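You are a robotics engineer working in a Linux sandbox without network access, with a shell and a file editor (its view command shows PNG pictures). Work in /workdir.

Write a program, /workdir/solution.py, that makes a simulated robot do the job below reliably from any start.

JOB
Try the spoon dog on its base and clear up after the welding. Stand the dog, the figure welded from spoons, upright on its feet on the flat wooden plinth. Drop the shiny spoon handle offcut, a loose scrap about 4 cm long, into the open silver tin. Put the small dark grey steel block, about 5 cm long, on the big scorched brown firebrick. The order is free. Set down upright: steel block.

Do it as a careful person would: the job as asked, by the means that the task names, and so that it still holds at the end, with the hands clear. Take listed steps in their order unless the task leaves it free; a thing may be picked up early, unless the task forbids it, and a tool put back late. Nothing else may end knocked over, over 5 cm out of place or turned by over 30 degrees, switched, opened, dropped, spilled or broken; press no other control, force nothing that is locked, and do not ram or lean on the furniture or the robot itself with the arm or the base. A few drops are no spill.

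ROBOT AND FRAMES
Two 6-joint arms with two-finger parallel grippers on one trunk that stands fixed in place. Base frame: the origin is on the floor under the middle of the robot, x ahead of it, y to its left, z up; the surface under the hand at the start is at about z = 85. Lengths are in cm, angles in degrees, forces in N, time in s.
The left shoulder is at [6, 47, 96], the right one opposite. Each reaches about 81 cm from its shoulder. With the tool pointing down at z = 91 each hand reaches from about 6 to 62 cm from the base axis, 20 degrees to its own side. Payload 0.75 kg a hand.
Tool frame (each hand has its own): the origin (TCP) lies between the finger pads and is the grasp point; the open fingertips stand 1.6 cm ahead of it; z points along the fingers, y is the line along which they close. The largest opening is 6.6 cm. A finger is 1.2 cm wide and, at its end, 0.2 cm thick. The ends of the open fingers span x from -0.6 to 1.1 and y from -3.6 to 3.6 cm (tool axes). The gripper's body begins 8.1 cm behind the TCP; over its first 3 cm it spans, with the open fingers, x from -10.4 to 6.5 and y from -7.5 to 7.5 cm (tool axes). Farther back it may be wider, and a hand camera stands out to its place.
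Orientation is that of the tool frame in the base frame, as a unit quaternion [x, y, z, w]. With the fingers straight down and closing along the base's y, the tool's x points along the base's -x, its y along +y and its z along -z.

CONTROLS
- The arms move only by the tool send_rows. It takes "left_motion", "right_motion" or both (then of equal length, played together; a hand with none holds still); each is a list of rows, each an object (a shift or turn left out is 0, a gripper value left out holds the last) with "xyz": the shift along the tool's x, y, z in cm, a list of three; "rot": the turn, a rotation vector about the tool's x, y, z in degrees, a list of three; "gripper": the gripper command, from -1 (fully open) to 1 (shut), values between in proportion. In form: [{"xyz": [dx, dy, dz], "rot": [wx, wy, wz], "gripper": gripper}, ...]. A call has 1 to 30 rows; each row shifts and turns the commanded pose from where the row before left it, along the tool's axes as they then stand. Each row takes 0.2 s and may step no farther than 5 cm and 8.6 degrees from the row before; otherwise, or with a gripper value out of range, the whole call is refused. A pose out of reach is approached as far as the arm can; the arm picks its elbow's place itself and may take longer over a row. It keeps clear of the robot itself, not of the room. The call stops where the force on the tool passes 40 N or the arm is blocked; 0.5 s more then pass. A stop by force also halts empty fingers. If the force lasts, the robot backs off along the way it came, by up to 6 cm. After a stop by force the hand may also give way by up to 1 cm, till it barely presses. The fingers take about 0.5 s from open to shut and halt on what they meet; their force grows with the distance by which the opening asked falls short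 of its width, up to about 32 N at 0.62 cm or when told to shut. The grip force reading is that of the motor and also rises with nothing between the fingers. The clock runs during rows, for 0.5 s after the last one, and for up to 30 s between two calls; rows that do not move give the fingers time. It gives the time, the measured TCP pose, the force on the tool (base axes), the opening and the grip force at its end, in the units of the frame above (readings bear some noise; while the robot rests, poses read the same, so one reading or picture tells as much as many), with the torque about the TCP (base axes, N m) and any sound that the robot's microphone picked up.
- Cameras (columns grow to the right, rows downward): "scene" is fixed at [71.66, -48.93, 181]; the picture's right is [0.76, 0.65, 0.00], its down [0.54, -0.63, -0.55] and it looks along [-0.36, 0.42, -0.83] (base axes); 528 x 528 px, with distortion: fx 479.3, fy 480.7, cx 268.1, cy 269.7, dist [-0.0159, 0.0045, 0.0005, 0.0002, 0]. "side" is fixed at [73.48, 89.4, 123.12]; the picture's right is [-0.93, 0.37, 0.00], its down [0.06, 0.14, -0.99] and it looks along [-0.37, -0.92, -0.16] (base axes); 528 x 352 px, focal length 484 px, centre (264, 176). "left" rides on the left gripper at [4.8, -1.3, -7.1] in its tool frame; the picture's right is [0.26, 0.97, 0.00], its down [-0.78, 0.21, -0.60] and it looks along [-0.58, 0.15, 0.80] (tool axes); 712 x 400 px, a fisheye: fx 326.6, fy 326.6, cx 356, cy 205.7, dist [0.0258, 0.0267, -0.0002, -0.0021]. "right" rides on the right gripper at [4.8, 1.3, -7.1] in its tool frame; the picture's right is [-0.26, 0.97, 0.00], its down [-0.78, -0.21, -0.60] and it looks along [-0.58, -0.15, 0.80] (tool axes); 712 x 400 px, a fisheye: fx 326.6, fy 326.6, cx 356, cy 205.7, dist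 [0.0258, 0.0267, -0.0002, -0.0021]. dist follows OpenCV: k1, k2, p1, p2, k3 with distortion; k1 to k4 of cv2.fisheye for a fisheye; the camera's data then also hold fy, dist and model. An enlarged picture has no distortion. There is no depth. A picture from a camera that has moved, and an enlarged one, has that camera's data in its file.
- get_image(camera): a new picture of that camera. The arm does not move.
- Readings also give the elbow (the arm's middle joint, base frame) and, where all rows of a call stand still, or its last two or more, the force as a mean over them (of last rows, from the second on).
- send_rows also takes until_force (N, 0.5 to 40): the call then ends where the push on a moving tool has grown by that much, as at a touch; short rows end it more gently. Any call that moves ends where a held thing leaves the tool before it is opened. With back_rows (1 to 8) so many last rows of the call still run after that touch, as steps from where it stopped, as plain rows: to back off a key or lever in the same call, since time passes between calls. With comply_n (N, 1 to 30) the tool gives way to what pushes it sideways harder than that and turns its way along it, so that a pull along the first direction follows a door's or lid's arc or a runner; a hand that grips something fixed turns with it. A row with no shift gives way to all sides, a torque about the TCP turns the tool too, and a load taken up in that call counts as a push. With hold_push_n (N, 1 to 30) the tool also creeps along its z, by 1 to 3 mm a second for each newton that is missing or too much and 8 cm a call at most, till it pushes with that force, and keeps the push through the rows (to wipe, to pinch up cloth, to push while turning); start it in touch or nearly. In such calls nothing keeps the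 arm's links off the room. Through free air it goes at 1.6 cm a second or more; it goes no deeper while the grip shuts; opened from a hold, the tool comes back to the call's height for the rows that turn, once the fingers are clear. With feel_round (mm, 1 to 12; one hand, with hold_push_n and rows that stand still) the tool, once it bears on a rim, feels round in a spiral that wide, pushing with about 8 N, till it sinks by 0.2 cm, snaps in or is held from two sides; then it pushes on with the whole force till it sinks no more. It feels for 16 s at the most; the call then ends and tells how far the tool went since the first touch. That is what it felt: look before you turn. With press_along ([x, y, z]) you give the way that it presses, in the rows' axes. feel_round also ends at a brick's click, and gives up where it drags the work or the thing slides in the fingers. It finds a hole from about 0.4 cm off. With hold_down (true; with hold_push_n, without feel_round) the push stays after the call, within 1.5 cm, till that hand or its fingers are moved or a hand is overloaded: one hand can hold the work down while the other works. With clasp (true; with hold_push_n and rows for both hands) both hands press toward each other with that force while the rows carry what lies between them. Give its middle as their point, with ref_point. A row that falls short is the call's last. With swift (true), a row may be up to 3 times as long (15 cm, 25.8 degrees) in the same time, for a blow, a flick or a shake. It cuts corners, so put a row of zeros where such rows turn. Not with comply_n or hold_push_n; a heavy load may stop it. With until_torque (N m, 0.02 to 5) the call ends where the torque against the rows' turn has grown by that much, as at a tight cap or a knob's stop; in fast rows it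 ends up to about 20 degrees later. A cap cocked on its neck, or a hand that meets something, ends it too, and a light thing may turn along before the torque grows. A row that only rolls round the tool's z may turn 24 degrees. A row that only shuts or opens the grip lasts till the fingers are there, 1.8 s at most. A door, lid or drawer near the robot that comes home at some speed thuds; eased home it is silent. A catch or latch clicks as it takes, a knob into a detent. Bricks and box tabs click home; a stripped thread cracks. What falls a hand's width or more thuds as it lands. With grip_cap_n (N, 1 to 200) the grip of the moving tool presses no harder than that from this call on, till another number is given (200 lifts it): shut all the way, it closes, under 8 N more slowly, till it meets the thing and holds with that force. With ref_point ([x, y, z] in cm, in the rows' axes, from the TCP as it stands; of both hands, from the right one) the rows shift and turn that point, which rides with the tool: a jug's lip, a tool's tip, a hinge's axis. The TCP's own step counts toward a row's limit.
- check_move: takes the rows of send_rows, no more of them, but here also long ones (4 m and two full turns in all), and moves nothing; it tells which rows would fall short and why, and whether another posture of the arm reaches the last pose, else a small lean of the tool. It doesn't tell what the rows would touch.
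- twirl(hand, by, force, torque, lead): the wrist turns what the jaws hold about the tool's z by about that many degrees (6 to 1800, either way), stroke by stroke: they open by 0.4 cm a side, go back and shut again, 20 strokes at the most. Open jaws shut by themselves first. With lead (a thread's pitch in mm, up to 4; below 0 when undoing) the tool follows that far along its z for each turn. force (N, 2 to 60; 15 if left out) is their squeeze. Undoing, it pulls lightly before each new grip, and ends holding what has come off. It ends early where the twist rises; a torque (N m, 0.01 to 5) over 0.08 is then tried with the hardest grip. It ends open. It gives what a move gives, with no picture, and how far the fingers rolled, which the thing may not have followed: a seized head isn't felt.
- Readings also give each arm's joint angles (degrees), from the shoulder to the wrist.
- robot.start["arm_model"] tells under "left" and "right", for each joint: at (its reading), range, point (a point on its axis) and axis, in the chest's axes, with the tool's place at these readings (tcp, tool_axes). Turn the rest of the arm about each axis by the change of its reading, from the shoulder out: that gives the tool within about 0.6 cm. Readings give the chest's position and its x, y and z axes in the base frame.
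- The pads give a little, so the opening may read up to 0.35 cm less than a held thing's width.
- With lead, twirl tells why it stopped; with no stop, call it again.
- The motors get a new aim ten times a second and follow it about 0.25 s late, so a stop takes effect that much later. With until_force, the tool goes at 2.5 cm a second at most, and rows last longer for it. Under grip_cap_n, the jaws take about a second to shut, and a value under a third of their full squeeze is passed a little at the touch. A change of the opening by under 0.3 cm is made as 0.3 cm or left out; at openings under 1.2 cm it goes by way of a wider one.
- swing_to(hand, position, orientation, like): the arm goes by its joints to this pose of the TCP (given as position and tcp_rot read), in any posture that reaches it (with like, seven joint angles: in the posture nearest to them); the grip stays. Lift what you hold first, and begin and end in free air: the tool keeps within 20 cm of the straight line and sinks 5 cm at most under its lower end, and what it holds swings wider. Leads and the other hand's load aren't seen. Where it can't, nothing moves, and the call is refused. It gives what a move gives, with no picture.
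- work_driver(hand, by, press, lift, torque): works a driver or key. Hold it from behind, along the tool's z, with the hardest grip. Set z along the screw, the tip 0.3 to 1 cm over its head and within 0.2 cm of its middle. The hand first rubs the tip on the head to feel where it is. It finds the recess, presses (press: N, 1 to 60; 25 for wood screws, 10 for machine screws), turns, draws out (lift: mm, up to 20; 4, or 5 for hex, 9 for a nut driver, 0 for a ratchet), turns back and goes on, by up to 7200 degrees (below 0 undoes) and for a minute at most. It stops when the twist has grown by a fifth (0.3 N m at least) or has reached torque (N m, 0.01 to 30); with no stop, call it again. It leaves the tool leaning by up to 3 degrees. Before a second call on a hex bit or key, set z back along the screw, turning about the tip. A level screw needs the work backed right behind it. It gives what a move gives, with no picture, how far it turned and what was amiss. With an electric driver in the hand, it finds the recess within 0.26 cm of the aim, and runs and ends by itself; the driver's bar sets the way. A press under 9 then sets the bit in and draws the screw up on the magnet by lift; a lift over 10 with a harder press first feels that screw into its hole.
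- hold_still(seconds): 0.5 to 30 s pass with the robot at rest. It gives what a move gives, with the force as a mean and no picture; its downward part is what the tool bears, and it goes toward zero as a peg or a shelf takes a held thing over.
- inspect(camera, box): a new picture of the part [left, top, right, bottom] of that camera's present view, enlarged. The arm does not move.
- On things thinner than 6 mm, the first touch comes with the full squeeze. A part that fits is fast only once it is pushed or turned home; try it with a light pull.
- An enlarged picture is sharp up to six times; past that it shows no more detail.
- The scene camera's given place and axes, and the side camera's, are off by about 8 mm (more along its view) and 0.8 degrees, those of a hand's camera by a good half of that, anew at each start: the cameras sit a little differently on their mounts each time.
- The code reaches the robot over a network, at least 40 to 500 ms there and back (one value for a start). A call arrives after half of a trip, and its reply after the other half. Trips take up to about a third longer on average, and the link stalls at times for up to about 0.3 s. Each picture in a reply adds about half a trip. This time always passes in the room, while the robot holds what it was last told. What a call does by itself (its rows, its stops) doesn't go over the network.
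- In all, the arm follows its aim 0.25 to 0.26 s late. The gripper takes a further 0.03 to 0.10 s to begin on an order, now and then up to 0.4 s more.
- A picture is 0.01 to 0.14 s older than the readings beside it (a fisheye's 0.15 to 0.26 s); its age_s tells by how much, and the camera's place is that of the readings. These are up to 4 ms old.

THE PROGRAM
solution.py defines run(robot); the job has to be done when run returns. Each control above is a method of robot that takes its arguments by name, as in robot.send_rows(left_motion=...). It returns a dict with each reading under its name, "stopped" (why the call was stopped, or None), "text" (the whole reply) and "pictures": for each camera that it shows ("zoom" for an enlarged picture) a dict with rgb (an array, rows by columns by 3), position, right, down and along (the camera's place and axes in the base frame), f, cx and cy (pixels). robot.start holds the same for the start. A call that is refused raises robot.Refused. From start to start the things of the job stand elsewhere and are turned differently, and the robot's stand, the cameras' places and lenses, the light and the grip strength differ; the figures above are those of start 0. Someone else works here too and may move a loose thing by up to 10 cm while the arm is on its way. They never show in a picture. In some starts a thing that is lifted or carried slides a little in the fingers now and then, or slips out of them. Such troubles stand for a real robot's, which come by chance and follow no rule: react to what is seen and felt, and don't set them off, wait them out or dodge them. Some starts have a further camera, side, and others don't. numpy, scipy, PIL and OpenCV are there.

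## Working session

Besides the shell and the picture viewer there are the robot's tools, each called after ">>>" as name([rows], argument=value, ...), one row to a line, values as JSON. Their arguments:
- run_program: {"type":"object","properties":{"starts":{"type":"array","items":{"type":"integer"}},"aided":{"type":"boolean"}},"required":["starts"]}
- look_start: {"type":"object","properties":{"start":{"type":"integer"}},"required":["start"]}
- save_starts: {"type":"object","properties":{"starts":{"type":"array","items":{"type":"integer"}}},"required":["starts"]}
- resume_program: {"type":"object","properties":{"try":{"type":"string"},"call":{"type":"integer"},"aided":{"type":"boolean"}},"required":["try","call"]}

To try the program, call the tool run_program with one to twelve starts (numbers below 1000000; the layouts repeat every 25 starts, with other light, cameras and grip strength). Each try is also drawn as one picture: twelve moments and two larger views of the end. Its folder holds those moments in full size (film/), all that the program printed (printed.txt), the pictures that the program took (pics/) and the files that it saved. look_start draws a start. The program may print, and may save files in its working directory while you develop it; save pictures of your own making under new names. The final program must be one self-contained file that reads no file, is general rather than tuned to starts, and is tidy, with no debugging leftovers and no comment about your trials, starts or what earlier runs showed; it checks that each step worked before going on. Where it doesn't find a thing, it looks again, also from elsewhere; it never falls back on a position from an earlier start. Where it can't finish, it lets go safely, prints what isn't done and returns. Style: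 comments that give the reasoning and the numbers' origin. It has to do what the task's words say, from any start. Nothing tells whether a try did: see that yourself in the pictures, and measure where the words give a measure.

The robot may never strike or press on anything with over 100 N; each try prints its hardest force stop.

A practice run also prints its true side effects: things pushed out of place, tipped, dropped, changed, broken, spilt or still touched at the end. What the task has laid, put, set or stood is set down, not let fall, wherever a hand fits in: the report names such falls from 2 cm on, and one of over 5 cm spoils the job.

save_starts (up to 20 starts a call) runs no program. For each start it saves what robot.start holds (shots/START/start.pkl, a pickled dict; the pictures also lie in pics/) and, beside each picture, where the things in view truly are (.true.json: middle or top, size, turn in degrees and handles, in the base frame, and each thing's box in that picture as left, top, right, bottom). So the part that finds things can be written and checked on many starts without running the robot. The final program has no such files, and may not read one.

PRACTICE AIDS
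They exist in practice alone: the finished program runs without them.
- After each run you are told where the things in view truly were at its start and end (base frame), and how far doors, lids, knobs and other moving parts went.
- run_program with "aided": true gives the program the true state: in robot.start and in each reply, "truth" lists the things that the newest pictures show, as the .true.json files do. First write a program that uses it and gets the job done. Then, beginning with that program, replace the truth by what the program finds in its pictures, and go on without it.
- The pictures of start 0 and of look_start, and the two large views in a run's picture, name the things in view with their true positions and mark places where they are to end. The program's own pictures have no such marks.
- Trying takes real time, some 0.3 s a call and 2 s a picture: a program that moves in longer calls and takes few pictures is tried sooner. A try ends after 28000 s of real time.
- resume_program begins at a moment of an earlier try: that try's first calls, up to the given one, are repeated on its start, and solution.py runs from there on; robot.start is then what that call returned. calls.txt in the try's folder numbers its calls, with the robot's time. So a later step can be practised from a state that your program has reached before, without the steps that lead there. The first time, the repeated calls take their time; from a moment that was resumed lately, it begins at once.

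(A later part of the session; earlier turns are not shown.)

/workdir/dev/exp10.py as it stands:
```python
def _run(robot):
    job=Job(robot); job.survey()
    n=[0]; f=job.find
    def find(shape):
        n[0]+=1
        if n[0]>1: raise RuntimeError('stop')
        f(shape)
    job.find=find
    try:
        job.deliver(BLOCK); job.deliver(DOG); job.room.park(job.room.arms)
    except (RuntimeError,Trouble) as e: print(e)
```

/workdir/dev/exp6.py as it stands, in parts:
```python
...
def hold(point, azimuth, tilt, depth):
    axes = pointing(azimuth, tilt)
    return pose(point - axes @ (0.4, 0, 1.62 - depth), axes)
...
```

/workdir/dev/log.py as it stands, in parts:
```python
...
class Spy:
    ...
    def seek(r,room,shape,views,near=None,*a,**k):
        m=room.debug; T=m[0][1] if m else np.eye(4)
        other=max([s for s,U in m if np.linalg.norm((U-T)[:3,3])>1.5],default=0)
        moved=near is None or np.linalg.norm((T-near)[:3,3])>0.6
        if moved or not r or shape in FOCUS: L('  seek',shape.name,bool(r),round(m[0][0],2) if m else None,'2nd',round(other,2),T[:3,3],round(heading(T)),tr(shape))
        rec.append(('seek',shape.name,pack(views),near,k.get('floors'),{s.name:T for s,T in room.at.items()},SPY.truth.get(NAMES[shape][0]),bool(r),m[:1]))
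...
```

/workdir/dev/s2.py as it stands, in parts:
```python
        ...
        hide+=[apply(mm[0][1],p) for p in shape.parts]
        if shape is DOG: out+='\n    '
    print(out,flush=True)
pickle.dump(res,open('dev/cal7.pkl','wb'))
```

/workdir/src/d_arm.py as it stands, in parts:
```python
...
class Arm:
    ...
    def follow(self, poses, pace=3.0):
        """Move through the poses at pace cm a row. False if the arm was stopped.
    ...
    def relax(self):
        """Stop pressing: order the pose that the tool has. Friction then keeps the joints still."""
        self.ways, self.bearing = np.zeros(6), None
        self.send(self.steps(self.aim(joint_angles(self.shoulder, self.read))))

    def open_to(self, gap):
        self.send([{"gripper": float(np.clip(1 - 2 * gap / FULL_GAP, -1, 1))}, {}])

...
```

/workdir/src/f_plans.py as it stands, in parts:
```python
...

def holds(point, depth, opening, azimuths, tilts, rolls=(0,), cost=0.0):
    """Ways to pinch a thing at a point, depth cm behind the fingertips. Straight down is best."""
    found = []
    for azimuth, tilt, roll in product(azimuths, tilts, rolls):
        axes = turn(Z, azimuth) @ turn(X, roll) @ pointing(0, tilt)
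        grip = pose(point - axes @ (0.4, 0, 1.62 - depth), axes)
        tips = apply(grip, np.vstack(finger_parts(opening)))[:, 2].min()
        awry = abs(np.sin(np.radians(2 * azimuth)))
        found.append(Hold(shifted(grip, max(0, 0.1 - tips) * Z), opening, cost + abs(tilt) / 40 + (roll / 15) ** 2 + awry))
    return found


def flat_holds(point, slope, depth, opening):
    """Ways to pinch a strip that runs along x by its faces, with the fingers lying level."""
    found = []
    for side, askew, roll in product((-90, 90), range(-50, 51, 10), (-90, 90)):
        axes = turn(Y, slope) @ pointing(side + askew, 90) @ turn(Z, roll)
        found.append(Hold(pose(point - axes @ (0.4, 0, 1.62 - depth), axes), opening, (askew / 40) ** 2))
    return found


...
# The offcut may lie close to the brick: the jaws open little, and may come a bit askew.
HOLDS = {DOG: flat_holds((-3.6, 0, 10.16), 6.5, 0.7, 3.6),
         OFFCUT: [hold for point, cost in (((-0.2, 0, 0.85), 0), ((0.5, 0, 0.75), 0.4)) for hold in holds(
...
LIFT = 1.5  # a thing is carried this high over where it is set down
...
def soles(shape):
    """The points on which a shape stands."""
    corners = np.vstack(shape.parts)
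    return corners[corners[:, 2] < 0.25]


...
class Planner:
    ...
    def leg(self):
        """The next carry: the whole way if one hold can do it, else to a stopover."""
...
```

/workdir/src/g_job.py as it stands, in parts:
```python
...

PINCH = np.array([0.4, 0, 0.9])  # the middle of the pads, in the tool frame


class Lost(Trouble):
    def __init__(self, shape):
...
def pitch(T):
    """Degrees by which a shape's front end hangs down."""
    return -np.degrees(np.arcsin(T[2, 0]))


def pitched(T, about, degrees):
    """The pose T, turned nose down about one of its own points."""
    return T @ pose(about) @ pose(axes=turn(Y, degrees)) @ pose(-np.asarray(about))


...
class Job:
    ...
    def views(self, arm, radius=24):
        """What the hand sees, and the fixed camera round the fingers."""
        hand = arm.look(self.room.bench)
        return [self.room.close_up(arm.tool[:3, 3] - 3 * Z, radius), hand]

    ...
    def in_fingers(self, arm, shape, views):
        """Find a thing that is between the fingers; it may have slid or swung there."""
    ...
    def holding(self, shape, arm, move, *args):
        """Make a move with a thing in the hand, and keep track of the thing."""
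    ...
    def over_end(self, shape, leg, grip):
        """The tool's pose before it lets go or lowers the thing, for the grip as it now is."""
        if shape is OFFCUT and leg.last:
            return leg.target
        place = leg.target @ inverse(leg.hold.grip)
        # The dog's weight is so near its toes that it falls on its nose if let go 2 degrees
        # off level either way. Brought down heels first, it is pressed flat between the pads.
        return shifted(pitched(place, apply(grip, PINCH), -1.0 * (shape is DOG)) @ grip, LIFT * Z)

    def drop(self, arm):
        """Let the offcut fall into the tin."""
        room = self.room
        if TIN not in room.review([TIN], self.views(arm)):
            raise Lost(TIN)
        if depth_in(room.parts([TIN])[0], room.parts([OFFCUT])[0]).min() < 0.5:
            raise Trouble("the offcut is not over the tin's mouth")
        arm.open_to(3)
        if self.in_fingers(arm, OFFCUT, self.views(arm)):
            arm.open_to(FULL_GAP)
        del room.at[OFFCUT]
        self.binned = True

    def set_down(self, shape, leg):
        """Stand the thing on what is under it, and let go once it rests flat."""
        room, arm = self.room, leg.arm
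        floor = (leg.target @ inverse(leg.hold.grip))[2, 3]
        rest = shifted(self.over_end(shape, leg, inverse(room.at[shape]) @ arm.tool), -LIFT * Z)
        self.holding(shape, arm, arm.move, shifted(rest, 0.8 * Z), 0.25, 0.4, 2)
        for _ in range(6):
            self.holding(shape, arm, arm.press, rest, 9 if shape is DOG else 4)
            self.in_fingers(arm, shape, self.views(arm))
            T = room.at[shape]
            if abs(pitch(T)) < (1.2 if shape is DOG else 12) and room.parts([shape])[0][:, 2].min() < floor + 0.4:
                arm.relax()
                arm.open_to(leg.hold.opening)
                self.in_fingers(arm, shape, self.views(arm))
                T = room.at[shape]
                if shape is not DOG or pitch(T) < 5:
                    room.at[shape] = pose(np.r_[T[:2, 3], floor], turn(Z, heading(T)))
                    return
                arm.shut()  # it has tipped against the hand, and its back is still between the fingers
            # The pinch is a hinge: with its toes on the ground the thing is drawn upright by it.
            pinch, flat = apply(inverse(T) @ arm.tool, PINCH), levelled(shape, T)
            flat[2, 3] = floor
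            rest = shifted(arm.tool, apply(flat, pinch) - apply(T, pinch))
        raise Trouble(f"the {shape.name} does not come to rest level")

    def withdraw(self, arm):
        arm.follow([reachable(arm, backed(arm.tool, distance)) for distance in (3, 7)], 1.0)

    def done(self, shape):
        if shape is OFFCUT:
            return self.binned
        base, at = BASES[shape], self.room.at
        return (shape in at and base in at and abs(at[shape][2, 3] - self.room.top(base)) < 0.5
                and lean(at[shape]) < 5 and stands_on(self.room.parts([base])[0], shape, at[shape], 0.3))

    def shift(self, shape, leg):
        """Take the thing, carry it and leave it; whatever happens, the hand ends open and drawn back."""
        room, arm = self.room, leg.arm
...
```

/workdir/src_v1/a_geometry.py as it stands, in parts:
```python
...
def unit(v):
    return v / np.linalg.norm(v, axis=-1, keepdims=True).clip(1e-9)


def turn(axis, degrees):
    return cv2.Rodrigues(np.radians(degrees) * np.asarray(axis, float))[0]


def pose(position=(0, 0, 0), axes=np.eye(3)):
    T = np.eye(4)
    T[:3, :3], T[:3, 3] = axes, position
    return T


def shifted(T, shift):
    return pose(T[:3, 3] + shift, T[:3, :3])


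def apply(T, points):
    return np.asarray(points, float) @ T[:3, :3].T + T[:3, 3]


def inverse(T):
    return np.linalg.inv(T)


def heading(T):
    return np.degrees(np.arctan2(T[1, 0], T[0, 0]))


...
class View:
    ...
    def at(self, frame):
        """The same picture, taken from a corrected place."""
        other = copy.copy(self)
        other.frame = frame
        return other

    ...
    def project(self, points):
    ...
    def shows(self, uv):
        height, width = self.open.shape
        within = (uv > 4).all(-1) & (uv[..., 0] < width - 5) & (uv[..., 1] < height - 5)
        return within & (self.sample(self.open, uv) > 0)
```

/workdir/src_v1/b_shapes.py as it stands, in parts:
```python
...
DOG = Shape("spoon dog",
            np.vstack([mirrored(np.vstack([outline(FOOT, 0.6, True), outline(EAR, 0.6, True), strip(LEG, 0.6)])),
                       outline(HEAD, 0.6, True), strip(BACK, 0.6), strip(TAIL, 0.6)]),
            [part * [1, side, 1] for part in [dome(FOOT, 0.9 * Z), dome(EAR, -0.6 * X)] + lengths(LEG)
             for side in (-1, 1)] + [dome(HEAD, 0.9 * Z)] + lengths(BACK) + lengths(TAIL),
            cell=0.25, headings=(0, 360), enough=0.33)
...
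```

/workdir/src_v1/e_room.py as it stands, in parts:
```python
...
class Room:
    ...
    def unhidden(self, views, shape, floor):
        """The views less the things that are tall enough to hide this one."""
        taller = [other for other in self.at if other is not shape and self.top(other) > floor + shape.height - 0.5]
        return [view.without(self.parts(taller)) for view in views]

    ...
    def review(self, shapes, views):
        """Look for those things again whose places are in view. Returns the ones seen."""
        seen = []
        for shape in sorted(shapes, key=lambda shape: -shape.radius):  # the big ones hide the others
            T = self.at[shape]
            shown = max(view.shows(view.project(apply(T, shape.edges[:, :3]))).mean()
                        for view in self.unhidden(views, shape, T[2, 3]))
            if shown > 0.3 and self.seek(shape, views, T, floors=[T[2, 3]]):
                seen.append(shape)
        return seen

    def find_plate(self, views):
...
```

```bash
cd /workdir && for s in 4 0; do echo == $s; sed 's/  */ /g' runs/023_start$s/out.txt | cut -c1-190 | awk '/PLAN spoon dog/{p=1} p' | head -60; done
```

```text
== 4
[39] PLAN spoon dog left dir-90 camhead dip0 cost 2.3 last [33.33 -6.8 99.7 ]
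[40] open [43.37 32.91 99.75]
[41] travel left True [ 36. 18. 100.] (5, 3) left 0.2 gap 3.65
[42] look left (230, 287) NO FIX
[43] seek spoon dog True 0.57 2nd 0.12 [43.15 13.12 87.05] 30 | true [42.91 13.2 96.2 ] yaw 28 tilt 0
[44] move True left [-0.05 -0.06 0. ] 0.3
[45] look left (230, 287) NO FIX
[46] seek spoon dog True 0.59 2nd 0.13 [43.16 13.11 87.11] 29 | true [42.91 13.2 96.2 ] yaw 28 tilt 0
[47] move True left [-0.01 -0.06 -0.04] 0.2
[48] look left (230, 287) NO FIX
[49] seek spoon dog True 0.58 2nd 0.13 [43.15 13.08 87.14] 29 | true [42.91 13.2 96.2 ] yaw 28 tilt 0
[50] shut gap 0.24 31.9
[51] travel left True [ 33. -7. 101.] (5, 1.2) left 0.4 gap 0.25
[52] look left (22, 24) [-0.34 0.09 -0.15] [-0.1 0.4 -0.6]
[53] in fingers 0.62 [36.96 -7.4 90.64] pitch 0.0 roll 0.6 chg [-0.42 -0.08 -0.06] [ 0.3 1.1 -0.6] | true [36.96 -7.39 99.7 ] yaw 2 tilt 0
[54] move True left [ 0.09 -0.01 -0.1 ] 0.2
[55] press left [-0.09 0.01 -0.14] behind [ 0.1 -0.01 1.33] gap 0.25 [0.3, -3.1, 8.5]
[57] in fingers 0.62 [37.38 -7.41 89.61] pitch 0.3 roll 0.6 chg [-0.22 0.34 -0.1 ] [1.9 1.1 0. ] | true [37.46 -7.39 98.7 ] yaw 3 tilt 0
[58] relax [33.37 -6.82 99.74] [0.7, -4.2, -3.0]
[59] open [33.33 -6.81 99.72]
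[61] in fingers 0.61 [37.36 -7.4 89.61] pitch 0.4 roll 0.5 chg [-0.01 0. -0. ] [-0.1 0.1 0.1] | true [37.46 -7.39 98.7 ] yaw 3 tilt 0
[62] open [33.35 -6.8 99.75]
[64] look left (14, 16) NO FIX
[65] seek spoon dog True 0.75 2nd 0.19 [37.44 -7.47 89.51] 3 | true [37.46 -7.39 98.7 ] yaw 3 tilt 0
[67] travel left True [ 24. 47. 114.] (5, 3) left 0.1 gap 3.55
[67] end t 124.3
== 0
[47] PLAN spoon dog right dir-70 camtail dip2 cost 0.9 last [ 35.57 -34.88 99.65]
[48] open [ 23.46 -47.03 113.92]
[49] travel left True [ 24. 47. 114.] (5, 3) left 0.3 gap 5.04
[50] travel right True [ 34. -10. 100.] (5, 3) left 1.0 gap 3.59
[51] look right (63, 71) [-0.47 0.07 -0.17] [-0.8 0.5 1. ]
[52] seek plinth False 0.53 2nd 0.26 [ 39.41 -35.34 86.99] 9 | true [ 39.14 -35.3 88.2 ] yaw -172 tilt 0
[52] seek spoon dog True 0.57 2nd 0.11 [ 42.75 -13.94 87.01] 29 | true [ 42.7 -13.89 96.2 ] yaw 28 tilt 0
[52] seek tin True 0.55 2nd 0.35 [ 72.33 -21.01 85.01] 0 | true [ 71.11 -20.25 90.7 ] yaw 3 tilt 0
[52] TROUBLE the tin is not where it was
[53] open [ 34.4 -10.18 100.04]
[54] PLAN spoon dog right dir-70 camtail dip2 cost 0.8 last [ 35.57 -34.88 99.65]
[55] open [ 28.79 -5.6 103. ]
[56] travel right True [ 34. -10. 100.] (5, 3) left 0.2 gap 3.59
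[58] seek plinth False 0.58 2nd 0.27 [ 39.28 -35.34 86.99] 9 | true [ 39.14 -35.3 88.2 ] yaw -172 tilt 0
[58] seek spoon dog True 0.58 2nd 0.12 [ 42.73 -13.95 87.03] 29 | true [ 42.7 -13.89 96.2 ] yaw 28 tilt 0
[58] seek tin True 0.63 2nd 0.15 [ 72.9 -21.29 85.02] 0 | true [ 71.11 -20.25 90.7 ] yaw 3 tilt 0
[59] move True left [0.14 0.06 0.09] 0.3
[61] seek spoon dog True 0.6 2nd 0.18 [ 42.72 -13.97 87.02] 29 | true [ 42.7 -13.89 96.2 ] yaw 28 tilt 0
[63] move True left [-0.06 0.1 -0.11] 0.1
[65] seek spoon dog True 0.58 2nd 0.2 [ 42.72 -13.99 87.02] 29 | true [ 42.7 -13.89 96.2 ] yaw 28 tilt 0
[66] shut gap 0.23 32.8
[67] travel right True [ 36. -35. 101.] (5, 1.2) left 0.3 gap 0.23
[68] look right (11, 17) NO FIX
[69] in fingers 0.62 [ 39.36 -35.27 90.89] pitch -0.7 roll 0.5 chg [-0.03 0.04 0.08] [0.6 0.3 0. ] | true [ 39.24 -35.3 100. ] yaw 8 tilt 0
[70] move True left [-0.06 0.14 -0.09] 0.3
[71] press left [-0.04 0.01 -0.07] behind [ 0.04 -0. 0.42] gap 0.25 [-0.9, -1.9, 8.4]
[72] look right (11, 17) NO FIX
[73] in fingers 0.63 [ 39.3 -35.32 89.59] pitch -0.3 roll 0.1 chg [-0.14 0.08 -0.04] [ 0.3 0.8 -0. ] | true [ 39.24 -35.2 98.7 ] yaw 8 tilt 0
[74] relax [ 35.72 -34.89 99.79] [-4.4, -6.6, -4.3]
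[75] open [ 35.8 -34.86 99.9 ]
[77] in fingers 0.43 [ 38.98 -35.34 89.13] pitch 21.0 roll 1.3 chg [-0.33 0.02 -0.46] [ 0.5 21.3 4.1] | true [ 41.94 -34.2 97.4 ] yaw 16 tilt 22
[78] shut gap 0.23 32.0
[79] press left [-0.67 -0.21 -1.37] behind [0.68 0.18 1.63] gap 0.21 [14.8, 7.8, 19.2]
[80] look right (10, 17) NO FIX
[81] in fingers 0.26 [ 38.32 -35.24 91.08] pitch 2.2 roll 1.8 chg [ 1.07 -0.01 2.4 ] [ 0.9 -16.2 3.2] | true [ 37.24 -34.7 99. ] yaw 19 tilt 2
[82] press left [-0.6 -0.01 -1.68] behind [ 0.6 -0.02 1.95] gap 0.32 [4.7, -6.9, 34.6]
[83] look right (9, 15) NO FIX
[84] in fingers 0.44 [ 38.36 -34.89 91.26] pitch -1.6 roll -0.2 chg [-0.34 0.34 0.14] [-0.6 -2.3 2.2] | true [ 37.44 -34.5 98.7 ] yaw 20 tilt 0
[85] STOP [] stopped in row 7 (right hand): the force on the tool passed its limit at 40 N (the readings are from after the stop); the commanded pose is now the measured one
[85] press left [ 0.12 -0.01 -1.57] behind [-0.11 0.02 1.86] gap 0.29 [1.3, 1.4, 1.9]
[86] look right (6, 9) NO FIX
[87] in fingers 0.48 [ 38.13 -34.71 90.57] pitch -1.2 roll 0.1 chg [-0.28 0.54 -0.66] [2. 0.3 0.6] | true [ 37.54 -34.5 98.7 ] yaw 20 tilt 0
[88] press left [ 0.22 0.11 -1.32] behind [-0.22 -0.1 1.61] gap 0.23 [-2.0, -4.6, -0.6]
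[90] in fingers 0.56 [ 38.24 -34.61 90.21] pitch -4.0 roll -1.4 chg [ 0.25 0.26 -0.69] [-0.5 -3.2 1.1] | true [ 37.54 -34.5 99.3 ] yaw 20 tilt 4
[91] press left [ 0.24 0.04 -1.36] behind [-0.24 -0.03 1.66] gap 0.23 [-0.3, -2.0, -11.0]
[93] in fingers 0.61 [ 38.82 -34.81 91.28] pitch -4.1 roll -2.2 chg [-0.01 -0.04 0.05] [-0.1 -0.1 -0.1] | true [ 38.04 -34.6 100.4 ] yaw 20 tilt 5
[93] TROUBLE the spoon dog does not come to rest level
[94] travel right True [ 38. -15. 99.] (5, 1.2) left 1.7 gap 0.23
[96] in fingers 0.5 [ 42.61 -14.29 90.11] pitch -0.2 roll -2.0 chg [-0.15 -0.2 -0.17] [-1.6 0.7 0.6] | true [ 42.5 -13.99 99.3 ] yaw 28 tilt 2
[97] travel right True [ 39. -15. 99.] (5, 1.2) left 0.1 gap 0.23
[99] in fingers 0.51 [ 42.81 -13.96 88.58] pitch -0.8 roll -0.4 chg [-0.03 -0.03 -0.04] [0. 0.2 0.1] | true [ 42.7 -13.89 97.8 ] yaw 28 tilt 1
[100] move True left [ 0.08 0.03 -0.14] 0.3
[101] press left [-0.1 0.08 -0.01] behind [ 0.1 -0.09 0.72] gap 0.23 [0.0, 0.4, 7.6]
[103] in fingers 0.55 [ 42.87 -14.04 87.08] pitch -0.3 roll -0.3 chg [-0.14 -0.02 -0.04] [-0.2 0.7 -0.1] | true [ 42.9 -13.99 96.3 ] yaw 28 tilt 1
[104] relax [ 38.58 -15.02 97.32] [7.1, 14.6, -3.2]
[105] open [ 38.58 -15.02 97.34]
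[107] in fingers 0.53 [ 42.45 -14.24 86.58] pitch 17.7 roll 0.7 chg [-0.47 0.04 -0.5 ] [ 0.6 18. 2.4] | true [ 44.9 -12.79 95.2 ] yaw 31 tilt 18
[108] shut gap 0.23 32.1
[109] press left [-0.57 -0.07 -1.32] behind [0.59 0.04 1.91] gap 0.23 [11.6, 16.6, 10.1]
[111] in fingers 0.18 NONE | true [ 40.9 -14.6 96.7] yaw 40 tilt 3
```

```bash
cd /workdir
python3 - <<'EOF'
p='src/f_plans.py'; s=open(p).read()
s=s.replace("flat_holds((-3.6, 0, 10.16), 6.5, 0.7, 3.6)","flat_holds((-0.4, 0, 9.78), 7, 0.7, 3.6)")
s=s.replace("opening, (askew / 40) ** 2))","opening,\n                          (askew / 40) ** 2 + 0.5 * (axes[0, 0] > 0)))")
open(p,'w').write(s)

p='src/g_job.py'; s=open(p).read()
a=s.index('        # The dog\'s weight is so near'); b=s.index('    def drop(self')
s=s[:a]+'''        if shape is DOG:
            place = pitched(place, apply(grip, PINCH), -REARING)
            place[2, 3] += (leg.target @ inverse(leg.hold.grip))[2, 3] - apply(place, soles(DOG))[:, 2].min()
        return shifted(place @ grip, LIFT * Z)

'''+s[b:]
a=s.index('    def set_down(self'); b=s.index('    def withdraw(self')
s=s[:a]+'''    def set_down(self, shape, leg):
        """Stand the thing on what is under it, and let go once it rests there."""
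        room, arm = self.room, leg.arm
        floor = (leg.target @ inverse(leg.hold.grip))[2, 3]
        rest = shifted(self.over_end(shape, leg, inverse(room.at[shape]) @ arm.tool), -LIFT * Z)
        if shape is DOG:
            self.holding(shape, arm, arm.move, shifted(rest, 0.4 * Z), 0.2, 0.3, 2)
            self.let_down(arm)
        else:
            self.holding(shape, arm, arm.move, shifted(rest, 0.8 * Z), 0.25, 0.4, 2)
            self.holding(shape, arm, arm.press, rest, 4)
            arm.relax()
        arm.open_to(leg.hold.opening)
        T = room.at[shape]
        room.at[shape] = pose(np.r_[T[:2, 3], floor], turn(Z, heading(T)))

    def let_down(self, arm):
        """Ease the dog from its heels onto its soles.

        Its weight is so near its toes that the least rocking throws it on its nose. So the
        fingers open while it still rears; it lies on the lower one, which then sinks slowly.
        """
        room, gap = self.room, 2.0
        arm.open_to(gap)
        room.at[DOG] = pitched(shifted(room.at[DOG], -0.4 * Z), (soles(DOG)[:, 0].min(), 0, 0), 3)
        for _ in range(3):
            self.in_fingers(arm, DOG, self.views(arm))
            T = room.at[DOG]
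            back = apply(T, DOG_PINCH)[2] - (DOG_PINCH[0] - soles(DOG)[:, 0].min()) * T[2, 0]
            sink = apply(arm.tool, PINCH)[2] - back
            if sink < 0.4 and abs(pitch(T)) < 1.5:
                return
            arm.follow([shifted(arm.tool, -np.clip(sink, 0.3, 2) * Z)], 0.05)
            room.at[DOG] = pitched(T, DOG_PINCH, -pitch(T))
            room.at[DOG][2, 3] = back - DOG_PINCH[2]

'''+s[b:]
s=s.replace("PINCH = np.array([0.4, 0, 0.9])  # the middle of the pads, in the tool frame\n","PINCH = np.array([0.4, 0, 0.9])  # the middle of the pads, in the tool frame\nREARING = 9.0\nDOG_PINCH = np.array([-0.4, 0, 9.78])\n")
open(p,'w').write(s)

p='src/e_room.py'; s=open(p).read()
s=s.replace('''            T = self.at[shape]
            shown = max(view.shows(view.project(apply(T, shape.edges[:, :3]))).mean()
                        for view in self.unhidden(views, shape, T[2, 3]))
            if shown > 0.3 and self.seek(shape, views, T, floors=[T[2, 3]]):
''','''            T = self.at[shape]
            # A level outline tells little where it is seen from under 25 degrees above.
            steep = [view for view in views if shape is DOG or unit(view.eye - T[:3, 3] - shape.height * Z)[2] > 0.42]
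            shown = [view.shows(view.project(apply(T, shape.edges[:, :3]))).mean()
                     for view in self.unhidden(steep, shape, T[2, 3])]
            if max(shown, default=0) > 0.3 and self.seek(shape, steep, T, floors=[T[2, 3]]):
''')
open(p,'w').write(s)
EOF
cd dev; (S=BLOCK,DOG timeout 550 python3 p1.py $(seq 0 12) > /tmp/a.txt 2>&1 &  S=BLOCK,DOG timeout 550 python3 p1.py $(seq 13 24) > /tmp/b.txt 2>&1; wait); cat /tmp/a.txt /tmp/b.txt | grep -v "block .*->"; cd ..; ./build.sh dev/log.py dev/exp10.py
```

```text
 0 on dog right dir -70 camtail cost 1.0 -> [0.  0.  2.5] 180 [-71. 106.  40.] 0.3s
 1 on dog left  dir -50 camhead cost 4.1 -> [ 0.  -0.   2.5] 0 [117.  40. -42.] 0.2s
 2 on dog left  dir -60 camhead cost 2.4 -> [0.  1.5 2.5] 15 [127.  40. -53.] 0.3s
 3 on dog right dir -70 camtail cost 1.7 -> [0.  0.  2.5] 0 [-59. 113.  47.] 1.0s
 4 on dog left  dir -60 camhead cost 3.0 -> [ 0.  -1.5  2.5] -165 [138.  43. -64.] 0.3s
 5 on dog left  dir -60 camhead cost 2.2 -> [0.  1.5 2.5] 15 [130.  32. -52.] 0.3s
 6 on dog left  dir -50 camhead cost 4.9 -> [0.  1.5 2.5] 15 [131.  35. -54.] 1.4s
 7 on dog left  dir -60 camhead cost 3.1 -> [-0.  -1.5  2.5] -165 [149.  30. -70.] 0.3s
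 8 on dog left  dir -60 camhead cost 2.6 -> [ 0.  -1.5  2.5] -165 [116.  25. -36.] 0.5s
 9 on dog left  dir -60 camhead cost 3.1 RELAY [44.2 12.8 87. ] 60 [108.  70. -56.] 12.3s
 9 on dog left  dir -70 camtail cost 1.8 RELAY [44.2 12.8 87. ] 60 [122.  65. 114.] 14.3s
 9 on dog left  dir -70 camtail cost 1.8 RELAY [44.2 12.8 87. ] 60 [122.  65. 114.] 15.1s
10 on dog left  dir -50 camhead cost 4.0 -> [0.  0.  2.5] 180 [149.  38. -71.] 0.4s
11 on dog left  dir -50 camhead cost 4.5 -> [0.  0.  2.5] 0 [155.  42. -77.] 0.2s
12 on dog right dir -70 camtail cost 0.8 -> [0.  0.  2.5] 0 [-71. 103.  44.] 1.2s
13 on dog right dir -70 camtail cost 0.8 -> [-0.   0.   2.5] 0 [-74. 100.  46.] 0.4s
14 on dog left  dir -50 camhead cost 4.9 -> [ 0.  -1.5  2.5] -165 [148.  34. -70.] 0.5s
15 on dog left  dir -60 camhead cost 1.5 -> [-0.   0.   2.5] 180 [127.  37. -51.] 0.3s
16 on dog right dir -60 camhead cost 1.3 -> [0.  0.  2.5] 0 [ -70.  103. -137.] 0.3s
17 on dog right dir -70 camtail cost 0.8 -> [0.  0.  2.5] 0 [-78.  99.  40.] 0.3s
18 on dog left  dir -60 camhead cost 2.6 -> [-0.   0.   2.5] 180 [154.  39. -76.] 0.3s
19 on dog right dir -60 camhead cost 1.6 -> [0.  0.  2.5] 180 [ -66.  107. -135.] 0.4s
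20 on dog left  dir -60 camhead cost 1.8 -> [0.  0.  2.5] 180 [146.  25. -65.] 0.8s
21 on dog right dir -60 camhead cost 1.9 -> [0.  0.  2.5] 180 [ -66.  111. -141.] 0.5s
22 on dog left  dir -50 camhead cost 4.0 -> [0.  0.  2.5] 180 [136.  45. -64.] 0.3s
23 on dog left  dir -60 camhead cost 1.5 -> [0.  0.  2.5] 0 [140.  32. -62.] 0.3s
24 on dog left  dir -60 camhead cost 2.2 -> [ 0.  -1.5  2.5] -165 [134.  29. -56.] 0.3s
```

>>> run_program(starts=[0,7,8,1], aided=true)

```text
start 0: the program ran to its end; ended at 154 s after 77 calls; force stops 1, the hardest at 40 N; side effects: none; picture: runs/024_start0/film.png
truly, at the start (base frame, cm): spoon dog middle [43.6, -12.2, 96.2], turned -152.0 degrees; wooden plinth middle [40.0, -33.6, 88.2], turned -172.0 degrees; spoon handle offcut middle [30.4, 9.5, 87.5], turned -112.0 degrees; quench tin middle [72.0, -18.6, 90.7], turned 3.0 degrees; steel block middle [25.6, -5.9, 88.2], turned -11.0 degrees; scorched firebrick middle [41.9, 6.8, 88.5], turned -90.0 degrees; bent spoon leg middle [32.9, 36.7, 91.1], turned -80.0 degrees; welding plate middle [38.8, -15.3, 86.0], turned -90.0 degrees; teaspoon middle [31.5, 51.0, 85.4], turned -90.0 degrees; teaspoon middle [39.9, 48.5, 85.4], turned -93.0 degrees; bent spoon leg middle [37.6, 29.5, 91.1], turned -110.0 degrees; teaspoon middle [44.6, 48.0, 85.4], turned -86.0 degrees; spoon handle middle [34.1, 62.5, 85.4], turned to 0.0 degrees (shut 0.0, open 90.0); spoon handle middle [39.2, 61.5, 85.4], turned to 0.0 degrees (shut 0.0, open 90.0); spoon handle middle [44.8, 61.5, 85.4], turned to 0.0 degrees (shut 0.0, open 90.0); earth clamp lever middle [26.3, 20.0, 89.8], turned to -1.0 degrees (shut 0.0, open 22.0)
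truly, at the end (base frame, cm): spoon dog middle [41.1, -33.3, 98.7], turned -175.0 degrees; wooden plinth middle [40.0, -33.6, 88.2], turned -172.0 degrees; spoon handle offcut middle [30.4, 9.5, 87.5], turned -112.0 degrees; quench tin middle [72.0, -18.6, 90.7], turned 3.0 degrees; steel block middle [43.7, 7.3, 91.1], turned 16.0 degrees; scorched firebrick middle [41.9, 6.8, 88.5], turned -90.0 degrees; bent spoon leg middle [32.9, 36.7, 91.1], turned -80.0 degrees; teaspoon middle [31.5, 51.0, 85.4], turned -90.0 degrees; teaspoon middle [39.9, 48.5, 85.4], turned -93.0 degrees; spoon handle middle [34.1, 62.5, 85.4], turned to 0.0 degrees (shut 0.0, open 90.0); spoon handle middle [39.2, 61.5, 85.4], turned to 0.0 degrees (shut 0.0, open 90.0); bent spoon leg middle [37.6, 29.5, 91.1], turned -110.0 degrees; teaspoon middle [44.6, 48.0, 85.4], turned -86.0 degrees; spoon handle middle [44.8, 61.5, 85.4], turned to 0.0 degrees (shut 0.0, open 90.0); earth clamp lever middle [26.3, 20.0, 89.8], turned to -1.0 degrees (shut 0.0, open 22.0); tablespoon middle [34.0, 73.4, 85.5], turned -89.0 degrees
truly, parts that move: spoon handle turns from 0 (shut) to 90 (open) degrees: 0 at the start, 0 to 0 on the way, 0 at the end; spoon handle turns from 0 (shut) to 90 (open) degrees: 0 at the start, 0 to 0 on the way, 0 at the end; spoon handle turns from 0 (shut) to 90 (open) degrees: 0 at the start, 0 to 0 on the way, 0 at the end; earth clamp lever turns from 0 (shut) to 22 (open) degrees: -1 at the start, -1 to -1 on the way, -1 at the end; lamp head turns from 0 (shut) to 60 (open) degrees: 0 at the start, 0 to 0 on the way, 0 at the end; lamp arm turns from 0 (shut) to 35 (open) degrees: 0 at the start, 0 to 0 on the way, 0 at the end; top bench drawer slides from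 0 (shut) to 380 (open) mm: 0 at the start, 0 to 0 on the way, 0 at the end

start 7: the program ran to its end; ended at 144 s after 72 calls; force stops 0; side effects: none; picture: runs/024_start7/film.png
truly, at the start (base frame, cm): spoon dog middle [48.6, 7.8, 96.2], turned -152.0 degrees; wooden plinth middle [47.0, -11.1, 88.2], turned -179.0 degrees; spoon handle offcut middle [35.4, 29.5, 87.5], turned -112.0 degrees; quench tin middle [69.9, 15.4, 90.7], turned 94.0 degrees; steel block middle [30.5, 5.1, 88.2], turned -173.0 degrees; scorched firebrick middle [46.9, 26.8, 88.5], turned -90.0 degrees; lamp arm middle [56.0, -60.4, 120.1], turned to 0.0 degrees (shut 0.0, open 35.0); earth clamp lever middle [31.3, 40.0, 89.8], turned to -1.0 degrees (shut 0.0, open 22.0); lamp head middle [28.8, -46.7, 149.3], turned to 0.0 degrees (shut 0.0, open 60.0); earth clamp middle [31.3, 39.6, 86.2], turned -90.0 degrees; welding plate middle [43.8, 4.7, 86.0], turned -90.0 degrees; bent spoon leg middle [42.6, 49.5, 91.1], turned -110.0 degrees; lamp button middle [53.6, -61.2, 86.6], slid to -0.0 (shut 0.0, open 0.4); bent spoon leg middle [37.9, 56.7, 91.1], turned -80.0 degrees
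truly, at the end (base frame, cm): spoon dog middle [48.0, -9.1, 98.7], turned -165.0 degrees; wooden plinth middle [47.0, -11.1, 88.2], turned -179.0 degrees; spoon handle offcut middle [35.4, 29.5, 87.5], turned -112.0 degrees; quench tin middle [69.9, 15.4, 90.7], turned 94.0 degrees; steel block middle [49.1, 27.3, 91.1], turned 135.0 degrees; scorched firebrick middle [46.9, 26.8, 88.5], turned -90.0 degrees; earth clamp lever middle [31.3, 40.0, 89.8], turned to -1.0 degrees (shut 0.0, open 22.0); bent spoon leg middle [37.9, 56.7, 91.1], turned -80.0 degrees; earth clamp middle [31.3, 39.6, 86.2], turned -90.0 degrees; bent spoon leg middle [42.6, 49.5, 91.1], turned -110.0 degrees; lamp head middle [28.8, -46.7, 149.3], turned to 0.0 degrees (shut 0.0, open 60.0); lamp arm middle [56.0, -60.4, 120.1], turned to 0.0 degrees (shut 0.0, open 35.0); pliers middle [54.8, 46.1, 85.8], turned 90.0 degrees; lamp button middle [53.6, -61.2, 86.6], slid to -0.0 (shut 0.0, open 0.4)
truly, parts that move: lamp arm turns from 0 (shut) to 35 (open) degrees: 0 at the start, 0 to 0 on the way, 0 at the end; earth clamp lever turns from 0 (shut) to 22 (open) degrees: -1 at the start, -1 to -1 on the way, -1 at the end; lamp head turns from 0 (shut) to 60 (open) degrees: 0 at the start, 0 to 0 on the way, 0 at the end; lamp button slides from 0 (shut) to 4 (open) mm: -0 at the start, -0 to -0 on the way, -0 at the end

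start 8: the program ran to its end; ended at 139 s after 66 calls; force stops 0; side effects: none; picture: runs/024_start8/film.png
truly, at the start (base frame, cm): spoon dog middle [43.6, -2.2, 96.2], turned -152.0 degrees; wooden plinth middle [41.0, -22.6, 88.2], turned 178.0 degrees; spoon handle offcut middle [30.4, 19.5, 87.5], turned -112.0 degrees; quench tin middle [66.0, -6.9, 90.7], turned -19.0 degrees; steel block middle [25.6, 3.8, 88.2], turned 96.0 degrees; scorched firebrick middle [41.9, 16.8, 88.5], turned -90.0 degrees; earth clamp lever middle [26.3, 30.0, 89.8], turned to -1.0 degrees (shut 0.0, open 22.0); welding plate middle [38.8, -5.3, 86.0], turned -90.0 degrees; earth clamp middle [26.3, 29.6, 86.2], turned -90.0 degrees; bent spoon leg middle [37.6, 39.5, 91.1], turned -110.0 degrees; bent spoon leg middle [32.9, 46.7, 91.1], turned -80.0 degrees; pliers middle [49.8, 36.1, 85.8], turned 90.0 degrees
truly, at the end (base frame, cm): spoon dog middle [41.8, -20.8, 98.7], turned -170.0 degrees; wooden plinth middle [41.0, -22.6, 88.2], turned 178.0 degrees; spoon handle offcut middle [30.4, 19.5, 87.5], turned -112.0 degrees; quench tin middle [66.0, -6.9, 90.7], turned -19.0 degrees; steel block middle [43.6, 17.4, 91.1], turned 121.0 degrees; scorched firebrick middle [41.9, 16.8, 88.5], turned -90.0 degrees; bent spoon leg middle [32.9, 46.7, 91.1], turned -80.0 degrees; bent spoon leg middle [37.6, 39.5, 91.1], turned -110.0 degrees; earth clamp lever middle [26.3, 30.0, 89.8], turned to -1.0 degrees (shut 0.0, open 22.0); earth clamp middle [26.3, 29.6, 86.2], turned -90.0 degrees; lamp arm middle [51.0, -70.4, 120.1], turned to 0.0 degrees (shut 0.0, open 35.0); lamp head middle [23.8, -56.7, 149.3], turned to 0.0 degrees (shut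 0.0, open 60.0); pliers middle [49.8, 36.1, 85.8], turned 90.0 degrees; welding torch middle [54.0, 58.6, 86.4], turned -90.0 degrees
truly, parts that move: earth clamp lever turns from 0 (shut) to 22 (open) degrees: -1 at the start, -1 to -1 on the way, -1 at the end; spoon handle turns from 0 (shut) to 90 (open) degrees: 0 at the start, 0 to 0 on the way, 0 at the end; lamp arm turns from 0 (shut) to 35 (open) degrees: 0 at the start, 0 to 0 on the way, 0 at the end; lamp head turns from 0 (shut) to 60 (open) degrees: 0 at the start, 0 to 0 on the way, 0 at the end; lamp button slides from 0 (shut) to 4 (open) mm: -0 at the start, -0 to -0 on the way, -0 at the end

start 1: the program ran to its end; ended at 153 s after 78 calls; force stops 0; side effects: none; picture: runs/024_start1/film.png
truly, at the start (base frame, cm): spoon dog middle [48.6, 12.8, 96.2], turned -152.0 degrees; wooden plinth middle [43.1, -11.9, 88.2], turned 17.0 degrees; spoon handle offcut middle [35.4, 34.5, 87.5], turned -112.0 degrees; quench tin middle [72.6, 13.8, 90.7], turned -92.0 degrees; steel block middle [31.3, 9.8, 88.2], turned 129.0 degrees; scorched firebrick middle [46.9, 31.8, 88.5], turned -90.0 degrees; lamp arm middle [56.0, -55.4, 120.1], turned to 0.0 degrees (shut 0.0, open 35.0); earth clamp lever middle [31.3, 45.0, 89.8], turned to -1.0 degrees (shut 0.0, open 22.0); lamp head middle [28.8, -41.7, 149.3], turned to 0.0 degrees (shut 0.0, open 60.0); earth clamp middle [31.3, 44.6, 86.2], turned -90.0 degrees; welding plate middle [43.8, 9.7, 86.0], turned -90.0 degrees; bent spoon leg middle [42.6, 54.5, 91.1], turned -110.0 degrees; lamp button middle [53.6, -56.2, 86.6], slid to -0.0 (shut 0.0, open 0.4); bent spoon leg middle [37.9, 61.7, 91.1], turned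 -80.0 degrees; pliers middle [54.8, 51.1, 85.8], turned 90.0 degrees
truly, at the end (base frame, cm): spoon dog middle [44.5, -11.4, 98.7], turned -164.0 degrees; wooden plinth middle [43.1, -11.9, 88.2], turned 17.0 degrees; spoon handle offcut middle [35.4, 34.5, 87.5], turned -112.0 degrees; quench tin middle [72.6, 13.8, 90.7], turned -92.0 degrees; steel block middle [48.2, 33.3, 91.1], turned 91.0 degrees; scorched firebrick middle [46.9, 31.8, 88.5], turned -90.0 degrees; earth clamp lever middle [31.3, 45.0, 89.8], turned to -1.0 degrees (shut 0.0, open 22.0); earth clamp middle [31.3, 44.6, 86.2], turned -90.0 degrees; bent spoon leg middle [42.6, 54.5, 91.1], turned -110.0 degrees; bent spoon leg middle [37.9, 61.7, 91.1], turned -80.0 degrees; lamp arm middle [56.0, -55.4, 120.1], turned to 0.0 degrees (shut 0.0, open 35.0); lamp head middle [28.8, -41.7, 149.3], turned to 0.0 degrees (shut 0.0, open 60.0); pliers middle [54.8, 51.1, 85.8], turned 90.0 degrees; lamp button middle [53.6, -56.2, 86.6], slid to -0.0 (shut 0.0, open 0.4); teaspoon middle [36.5, 76.0, 85.4], turned -90.0 degrees; teaspoon middle [44.9, 73.5, 85.4], turned -93.0 degrees
truly, parts that move: lamp arm turns from 0 (shut) to 35 (open) degrees: 0 at the start, 0 to 0 on the way, 0 at the end; earth clamp lever turns from 0 (shut) to 22 (open) degrees: -1 at the start, -1 to -1 on the way, -1 at the end; lamp head turns from 0 (shut) to 60 (open) degrees: 0 at the start, 0 to 0 on the way, 0 at the end; lamp button slides from 0 (shut) to 4 (open) mm: -0 at the start, -0 to -0 on the way, -0 at the end
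the steel block is not where it should be
```

```bash
cd /workdir && for s in 0 7 8 1; do echo == $s; sed 's/  */ /g' runs/024_start$s/out.txt | cut -c1-170 | awk '/PLAN spoon dog/{p=1} p||/STOP|TROUB|False/' | grep -v " open " | head -32; done
```

```text
== 0
[28] STOP [] stopped in row 10 (left hand): the force on the tool passed its limit at 40 N (the readings are from after the stop); the commanded pose is now the measured 
[28] travel left False [43. 6. 94.] (5, 1.2) left 21.1 gap 1.95
[42] PLAN spoon dog right dir-70 camtail dip2 cost 0.8 last [ 38.74 -34.41 99.27]
[44] travel left True [ 24. 47. 114.] (5, 3) left 0.5 gap 5.04
[46] travel right True [ 37. -9. 100.] (3.5, 2.5) left 0.4 gap 3.59
[47] look right (78, 80) [-0.49 0.15 -0.13] [-0.8 0.4 0.9]
[48] seek plinth False 0.5 2nd 0.26 [ 39.41 -35.34 86.99] 9 | true [ 39.14 -35.3 88.2 ] yaw -172 tilt 0
[48] seek spoon dog True 0.55 2nd 0.13 [ 42.71 -13.95 87.01] 29 | true [ 42.7 -13.89 96.2 ] yaw 28 tilt 0
[51] move True left [-0.01 -0.02 -0.04] 0.2
[53] seek plinth False 0.59 2nd 0.3 [ 39.25 -35.35 86.99] 8 | true [ 39.14 -35.3 88.2 ] yaw -172 tilt 0
[53] seek spoon dog True 0.55 2nd 0.14 [ 42.7 -13.98 87.01] 29 | true [ 42.7 -13.89 96.2 ] yaw 28 tilt 0
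[57] move True left [ 0.04 -0.09 -0.05] 0.5
[59] seek spoon dog True 0.57 2nd 0.13 [ 42.71 -14. 87.02] 29 | true [ 42.7 -13.89 96.2 ] yaw 28 tilt 0
[60] shut gap 0.21 31.7
[61] travel right True [ 39. -34. 102.] (5, 1.2) left 0.6 gap 0.21
[63] in fingers 0.63 [ 40.49 -34.94 91.89] pitch -7.6 roll 0.4 chg [-0.06 0.11 0.13] [0.7 0.5 0.1] | true [ 39.34 -35.1 100.9 ] yaw 8 tilt 8
[65] move True left [-0.02 0.02 -0.07] 0.3
[68] in fingers 0.6 [ 40.81 -35.09 90.3 ] pitch -3.8 roll -0.1 chg [ 0. 0.06 -0.11] [-0.7 2.3 -3.2] | true [ 40.14 -35. 99.2 ] yaw 5 tilt 4
[71] in fingers 0.62 [ 40.21 -35.06 89.58] pitch -0.0 roll 0.2 chg [ 0.04 0.09 -0.13] [ 0.3 -0. -0.1] | true [ 40.24 -35. 98.7 ] yaw 5 tilt 0
[75] look right (10, 14) NO FIX
[76] seek spoon dog True 0.72 2nd 0.23 [ 40.21 -35.06 89.51] 5 | true [ 40.24 -35. 98.7 ] yaw 5 tilt 0
[77] travel right True [ 24. -47. 114.] (3.5, 2.5) left 0.3 gap 3.61
[77] end t 154.2
== 7
[39] PLAN spoon dog left dir-60 camhead dip3 cost 2.9 last [45.3 -9.95 99.37]
[42] travel left True [ 41. 11. 100.] (3.5, 2.5) left 0.2 gap 3.64
[43] look left (50, 53) [ 0.01 -0.01 0.28] [-1.6 0.2 -0.3]
[44] seek spoon dog True 0.7 2nd 0.12 [48.27 7.2 87.04] 29 | true [48.26 7.25 96.2 ] yaw 28 tilt 0
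[45] move True left [ 0.11 0.18 -0.03] 0.1
[47] seek spoon dog True 0.67 2nd 0.2 [48.32 7.21 87.05] 29 | true [48.26 7.25 96.2 ] yaw 28 tilt 0
[48] move True left [ 0.01 -0.11 -0.01] 0.2
[50] seek spoon dog True 0.67 2nd 0.16 [48.31 7.19 87.05] 29 | true [48.26 7.25 96.2 ] yaw 28 tilt 0
[51] shut gap 0.2 32.7
[52] travel left True [ 45. -10. 102.] (5, 1.2) left 0.2 gap 0.2
[53] look left (3, 11) NO FIX
[54] in fingers 0.58 [48.15 -9.96 92.13] pitch -8.3 roll -0.9 chg [-0.12 -0.3 0.02] [-1.2 0.7 -0.3] | true [ 46.89 -10.15 101.2 ] yaw 16 tilt 8
[56] move True left [0.07 0.11 0.08] 0.3
[58] look left (3, 11) NO FIX
[59] in fingers 0.58 [48.02 -9.6 89.98] pitch -3.2 roll -0.1 chg [-0.05 0.13 -0.3 ] [-0.2 2.9 -1.6] | true [47.49 -9.65 99.1 ] yaw 15 tilt 3
[61] look left (3, 11) NO FIX
[62] in fingers 0.61 [47.51 -9.7 89.5 ] pitch 0.1 roll 0.0 chg [0.03 0.03 0.02] [0.1 0.1 0. ] | true [47.59 -9.65 98.7 ] yaw 15 tilt 0
[64] look left (3, 11) NO FIX
[65] in fingers 0.61 [47.51 -9.66 89.51] pitch 0.2 roll 0.2 chg [-0.01 0.04 -0. ] [ 0.2 0.2 -0. ] | true [47.59 -9.65 98.7 ] yaw 15 tilt 0
[69] look left (3, 11) NO FIX
[70] seek spoon dog True 0.68 2nd 0.14 [47.52 -9.7 89.49] 15 | true [47.59 -9.65 98.7 ] yaw 15 tilt 0
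[72] travel left True [ 24. 47. 114.] (5, 3) left 0.5 gap 3.6
[72] end t 144.3
== 8
[36] PLAN spoon dog left dir-60 camhead dip3 cost 2.5 last [ 38.38 -22.48 99.37]
[39] travel left True [ 35. -0. 100.] (3.5, 2.5) left 0.2 gap 3.65
[41] seek spoon dog True 0.68 2nd 0.18 [42.41 -3.96 87.01] 28 | true [42.36 -3.91 96.2 ] yaw 27 tilt 0
[42] move True left [0.07 0.15 0.02] 0.5
[44] seek spoon dog True 0.67 2nd 0.15 [42.44 -3.94 87.04] 28 | true [42.36 -3.91 96.2 ] yaw 27 tilt 0
[45] move True left [-0.12 -0.07 0. ] 0.2
[47] seek spoon dog True 0.65 2nd 0.13 [42.41 -3.95 87.06] 28 | true [42.36 -3.91 96.2 ] yaw 27 tilt 0
[48] shut gap 0.22 32.7
[49] travel left True [ 39. -22. 102.] (5, 1.2) left 0.2 gap 0.22
[51] in fingers 0.55 [ 41.11 -22.59 92.12] pitch -8.2 roll 0.2 chg [-0.08 -0.19 0.04] [-0.3 0.6 -0.4] | true [ 39.77 -22.88 101.1 ] yaw 11 tilt 8
[52] move True left [ 0.09 -0.04 -0.04] 0.3
[55] in fingers 0.62 [ 41.22 -22.6 90.37] pitch -5.2 roll -0.2 chg [ 0.03 0. -0.07] [-0.4 0.9 -2.7] | true [ 40.37 -22.69 99.4 ] yaw 8 tilt 5
[58] look left (7, 9) NO FIX
[59] in fingers 0.59 [ 40.38 -22.59 89.61] pitch 0.1 roll -0.2 chg [0.05 0.14 0.06] [0. 0.1 1. ] | true [ 40.37 -22.49 98.7 ] yaw 9 tilt 0
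[63] look left (7, 9) NO FIX
[64] seek spoon dog True 0.67 2nd 0.24 [ 40.4 -22.55 89.52] 10 | true [ 40.37 -22.49 98.7 ] yaw 9 tilt 0
[66] travel left True [ 24. 47. 114.] (5, 3) left 0.8 gap 3.62
[66] end t 139.3
== 1
[36] seek steel block False 0.39 2nd 0.26 [46.42 33.44 89.88] 1 | true [46.27 33.47 91.1 ] yaw -178 tilt 0
[36] TROUBLE the steel block is not where it should be
[45] PLAN spoon dog left dir-50 camhead dip4 cost 4.0 last [ 40.63 -11.77 99.36]
[47] travel left True [ 39. 15. 100.] (5, 3) left 0.1 gap 3.57
[48] look left (70, 74) [-0.11 0.23 -0.31] [ 0.2 -0. 0.2]
[49] seek plinth False 0.57 2nd 0.28 [ 42.09 -11.9 86.97] 18 | true [ 41.85 -11.81 88.2 ] yaw 18 tilt 0
[49] seek spoon dog True 0.63 2nd 0.13 [47.11 12.94 87.02] 30 | true [46.98 12.97 96.2 ] yaw 29 tilt 0
[50] move True left [ 0.04 -0.05 0.01] 0.2
[52] seek plinth False 0.65 2nd 0.3 [ 41.96 -11.93 86.97] 18 | true [ 41.85 -11.81 88.2 ] yaw 18 tilt 0
[52] seek spoon dog True 0.64 2nd 0.15 [47.09 12.97 87.01] 30 | true [46.98 12.97 96.2 ] yaw 29 tilt 0
[53] move True left [-0.02 -0.03 -0.02] 0.3
[55] seek spoon dog True 0.63 2nd 0.13 [47.08 12.97 87. ] 30 | true [46.98 12.97 96.2 ] yaw 29 tilt 0
[56] shut gap 0.23 25.3
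[58] travel left True [ 41. -12. 102.] (5, 1.2) left 0.5 gap 0.23
[60] in fingers 0.65 [ 43.79 -11.48 91.66] pitch -8.5 roll -1.5 chg [ 0.19 -0.35 -0.15] [-2. 0.1 0.5] | true [ 42.45 -11.7 100.9 ] yaw 18 tilt 9
[61] move True left [-0.04 0.19 0. ] 0.2
[64] in fingers 0.66 [ 43.88 -11.21 90.02] pitch -3.7 roll -0.4 chg [ 0.28 -0.04 -0.2 ] [-0.4 2.4 -2.2] | true [ 43.25 -11.28 99.2 ] yaw 16 tilt 4
[68] in fingers 0.65 [ 43.27 -11.37 89.48] pitch 0.2 roll -0.2 chg [0.02 0.02 0.05] [0.2 0.2 1.1] | true [ 43.25 -11.28 98.7 ] yaw 17 tilt 0
[71] in fingers 0.67 [ 43.32 -11.38 89.47] pitch 0.0 roll -0.8 chg [ 0.01 -0.03 -0.04] [-0.6 0.1 -0.4] | true [ 43.25 -11.28 98.7 ] yaw 17 tilt 0
[76] seek spoon dog True 0.72 2nd 0.14 [ 43.28 -11.33 89.46] 17 | true [ 43.25 -11.28 98.7 ] yaw 17 tilt 0
[78] travel left True [ 24. 47. 114.] (5, 3) left 0.1 gap 3.61
[78] end t 153.0
```

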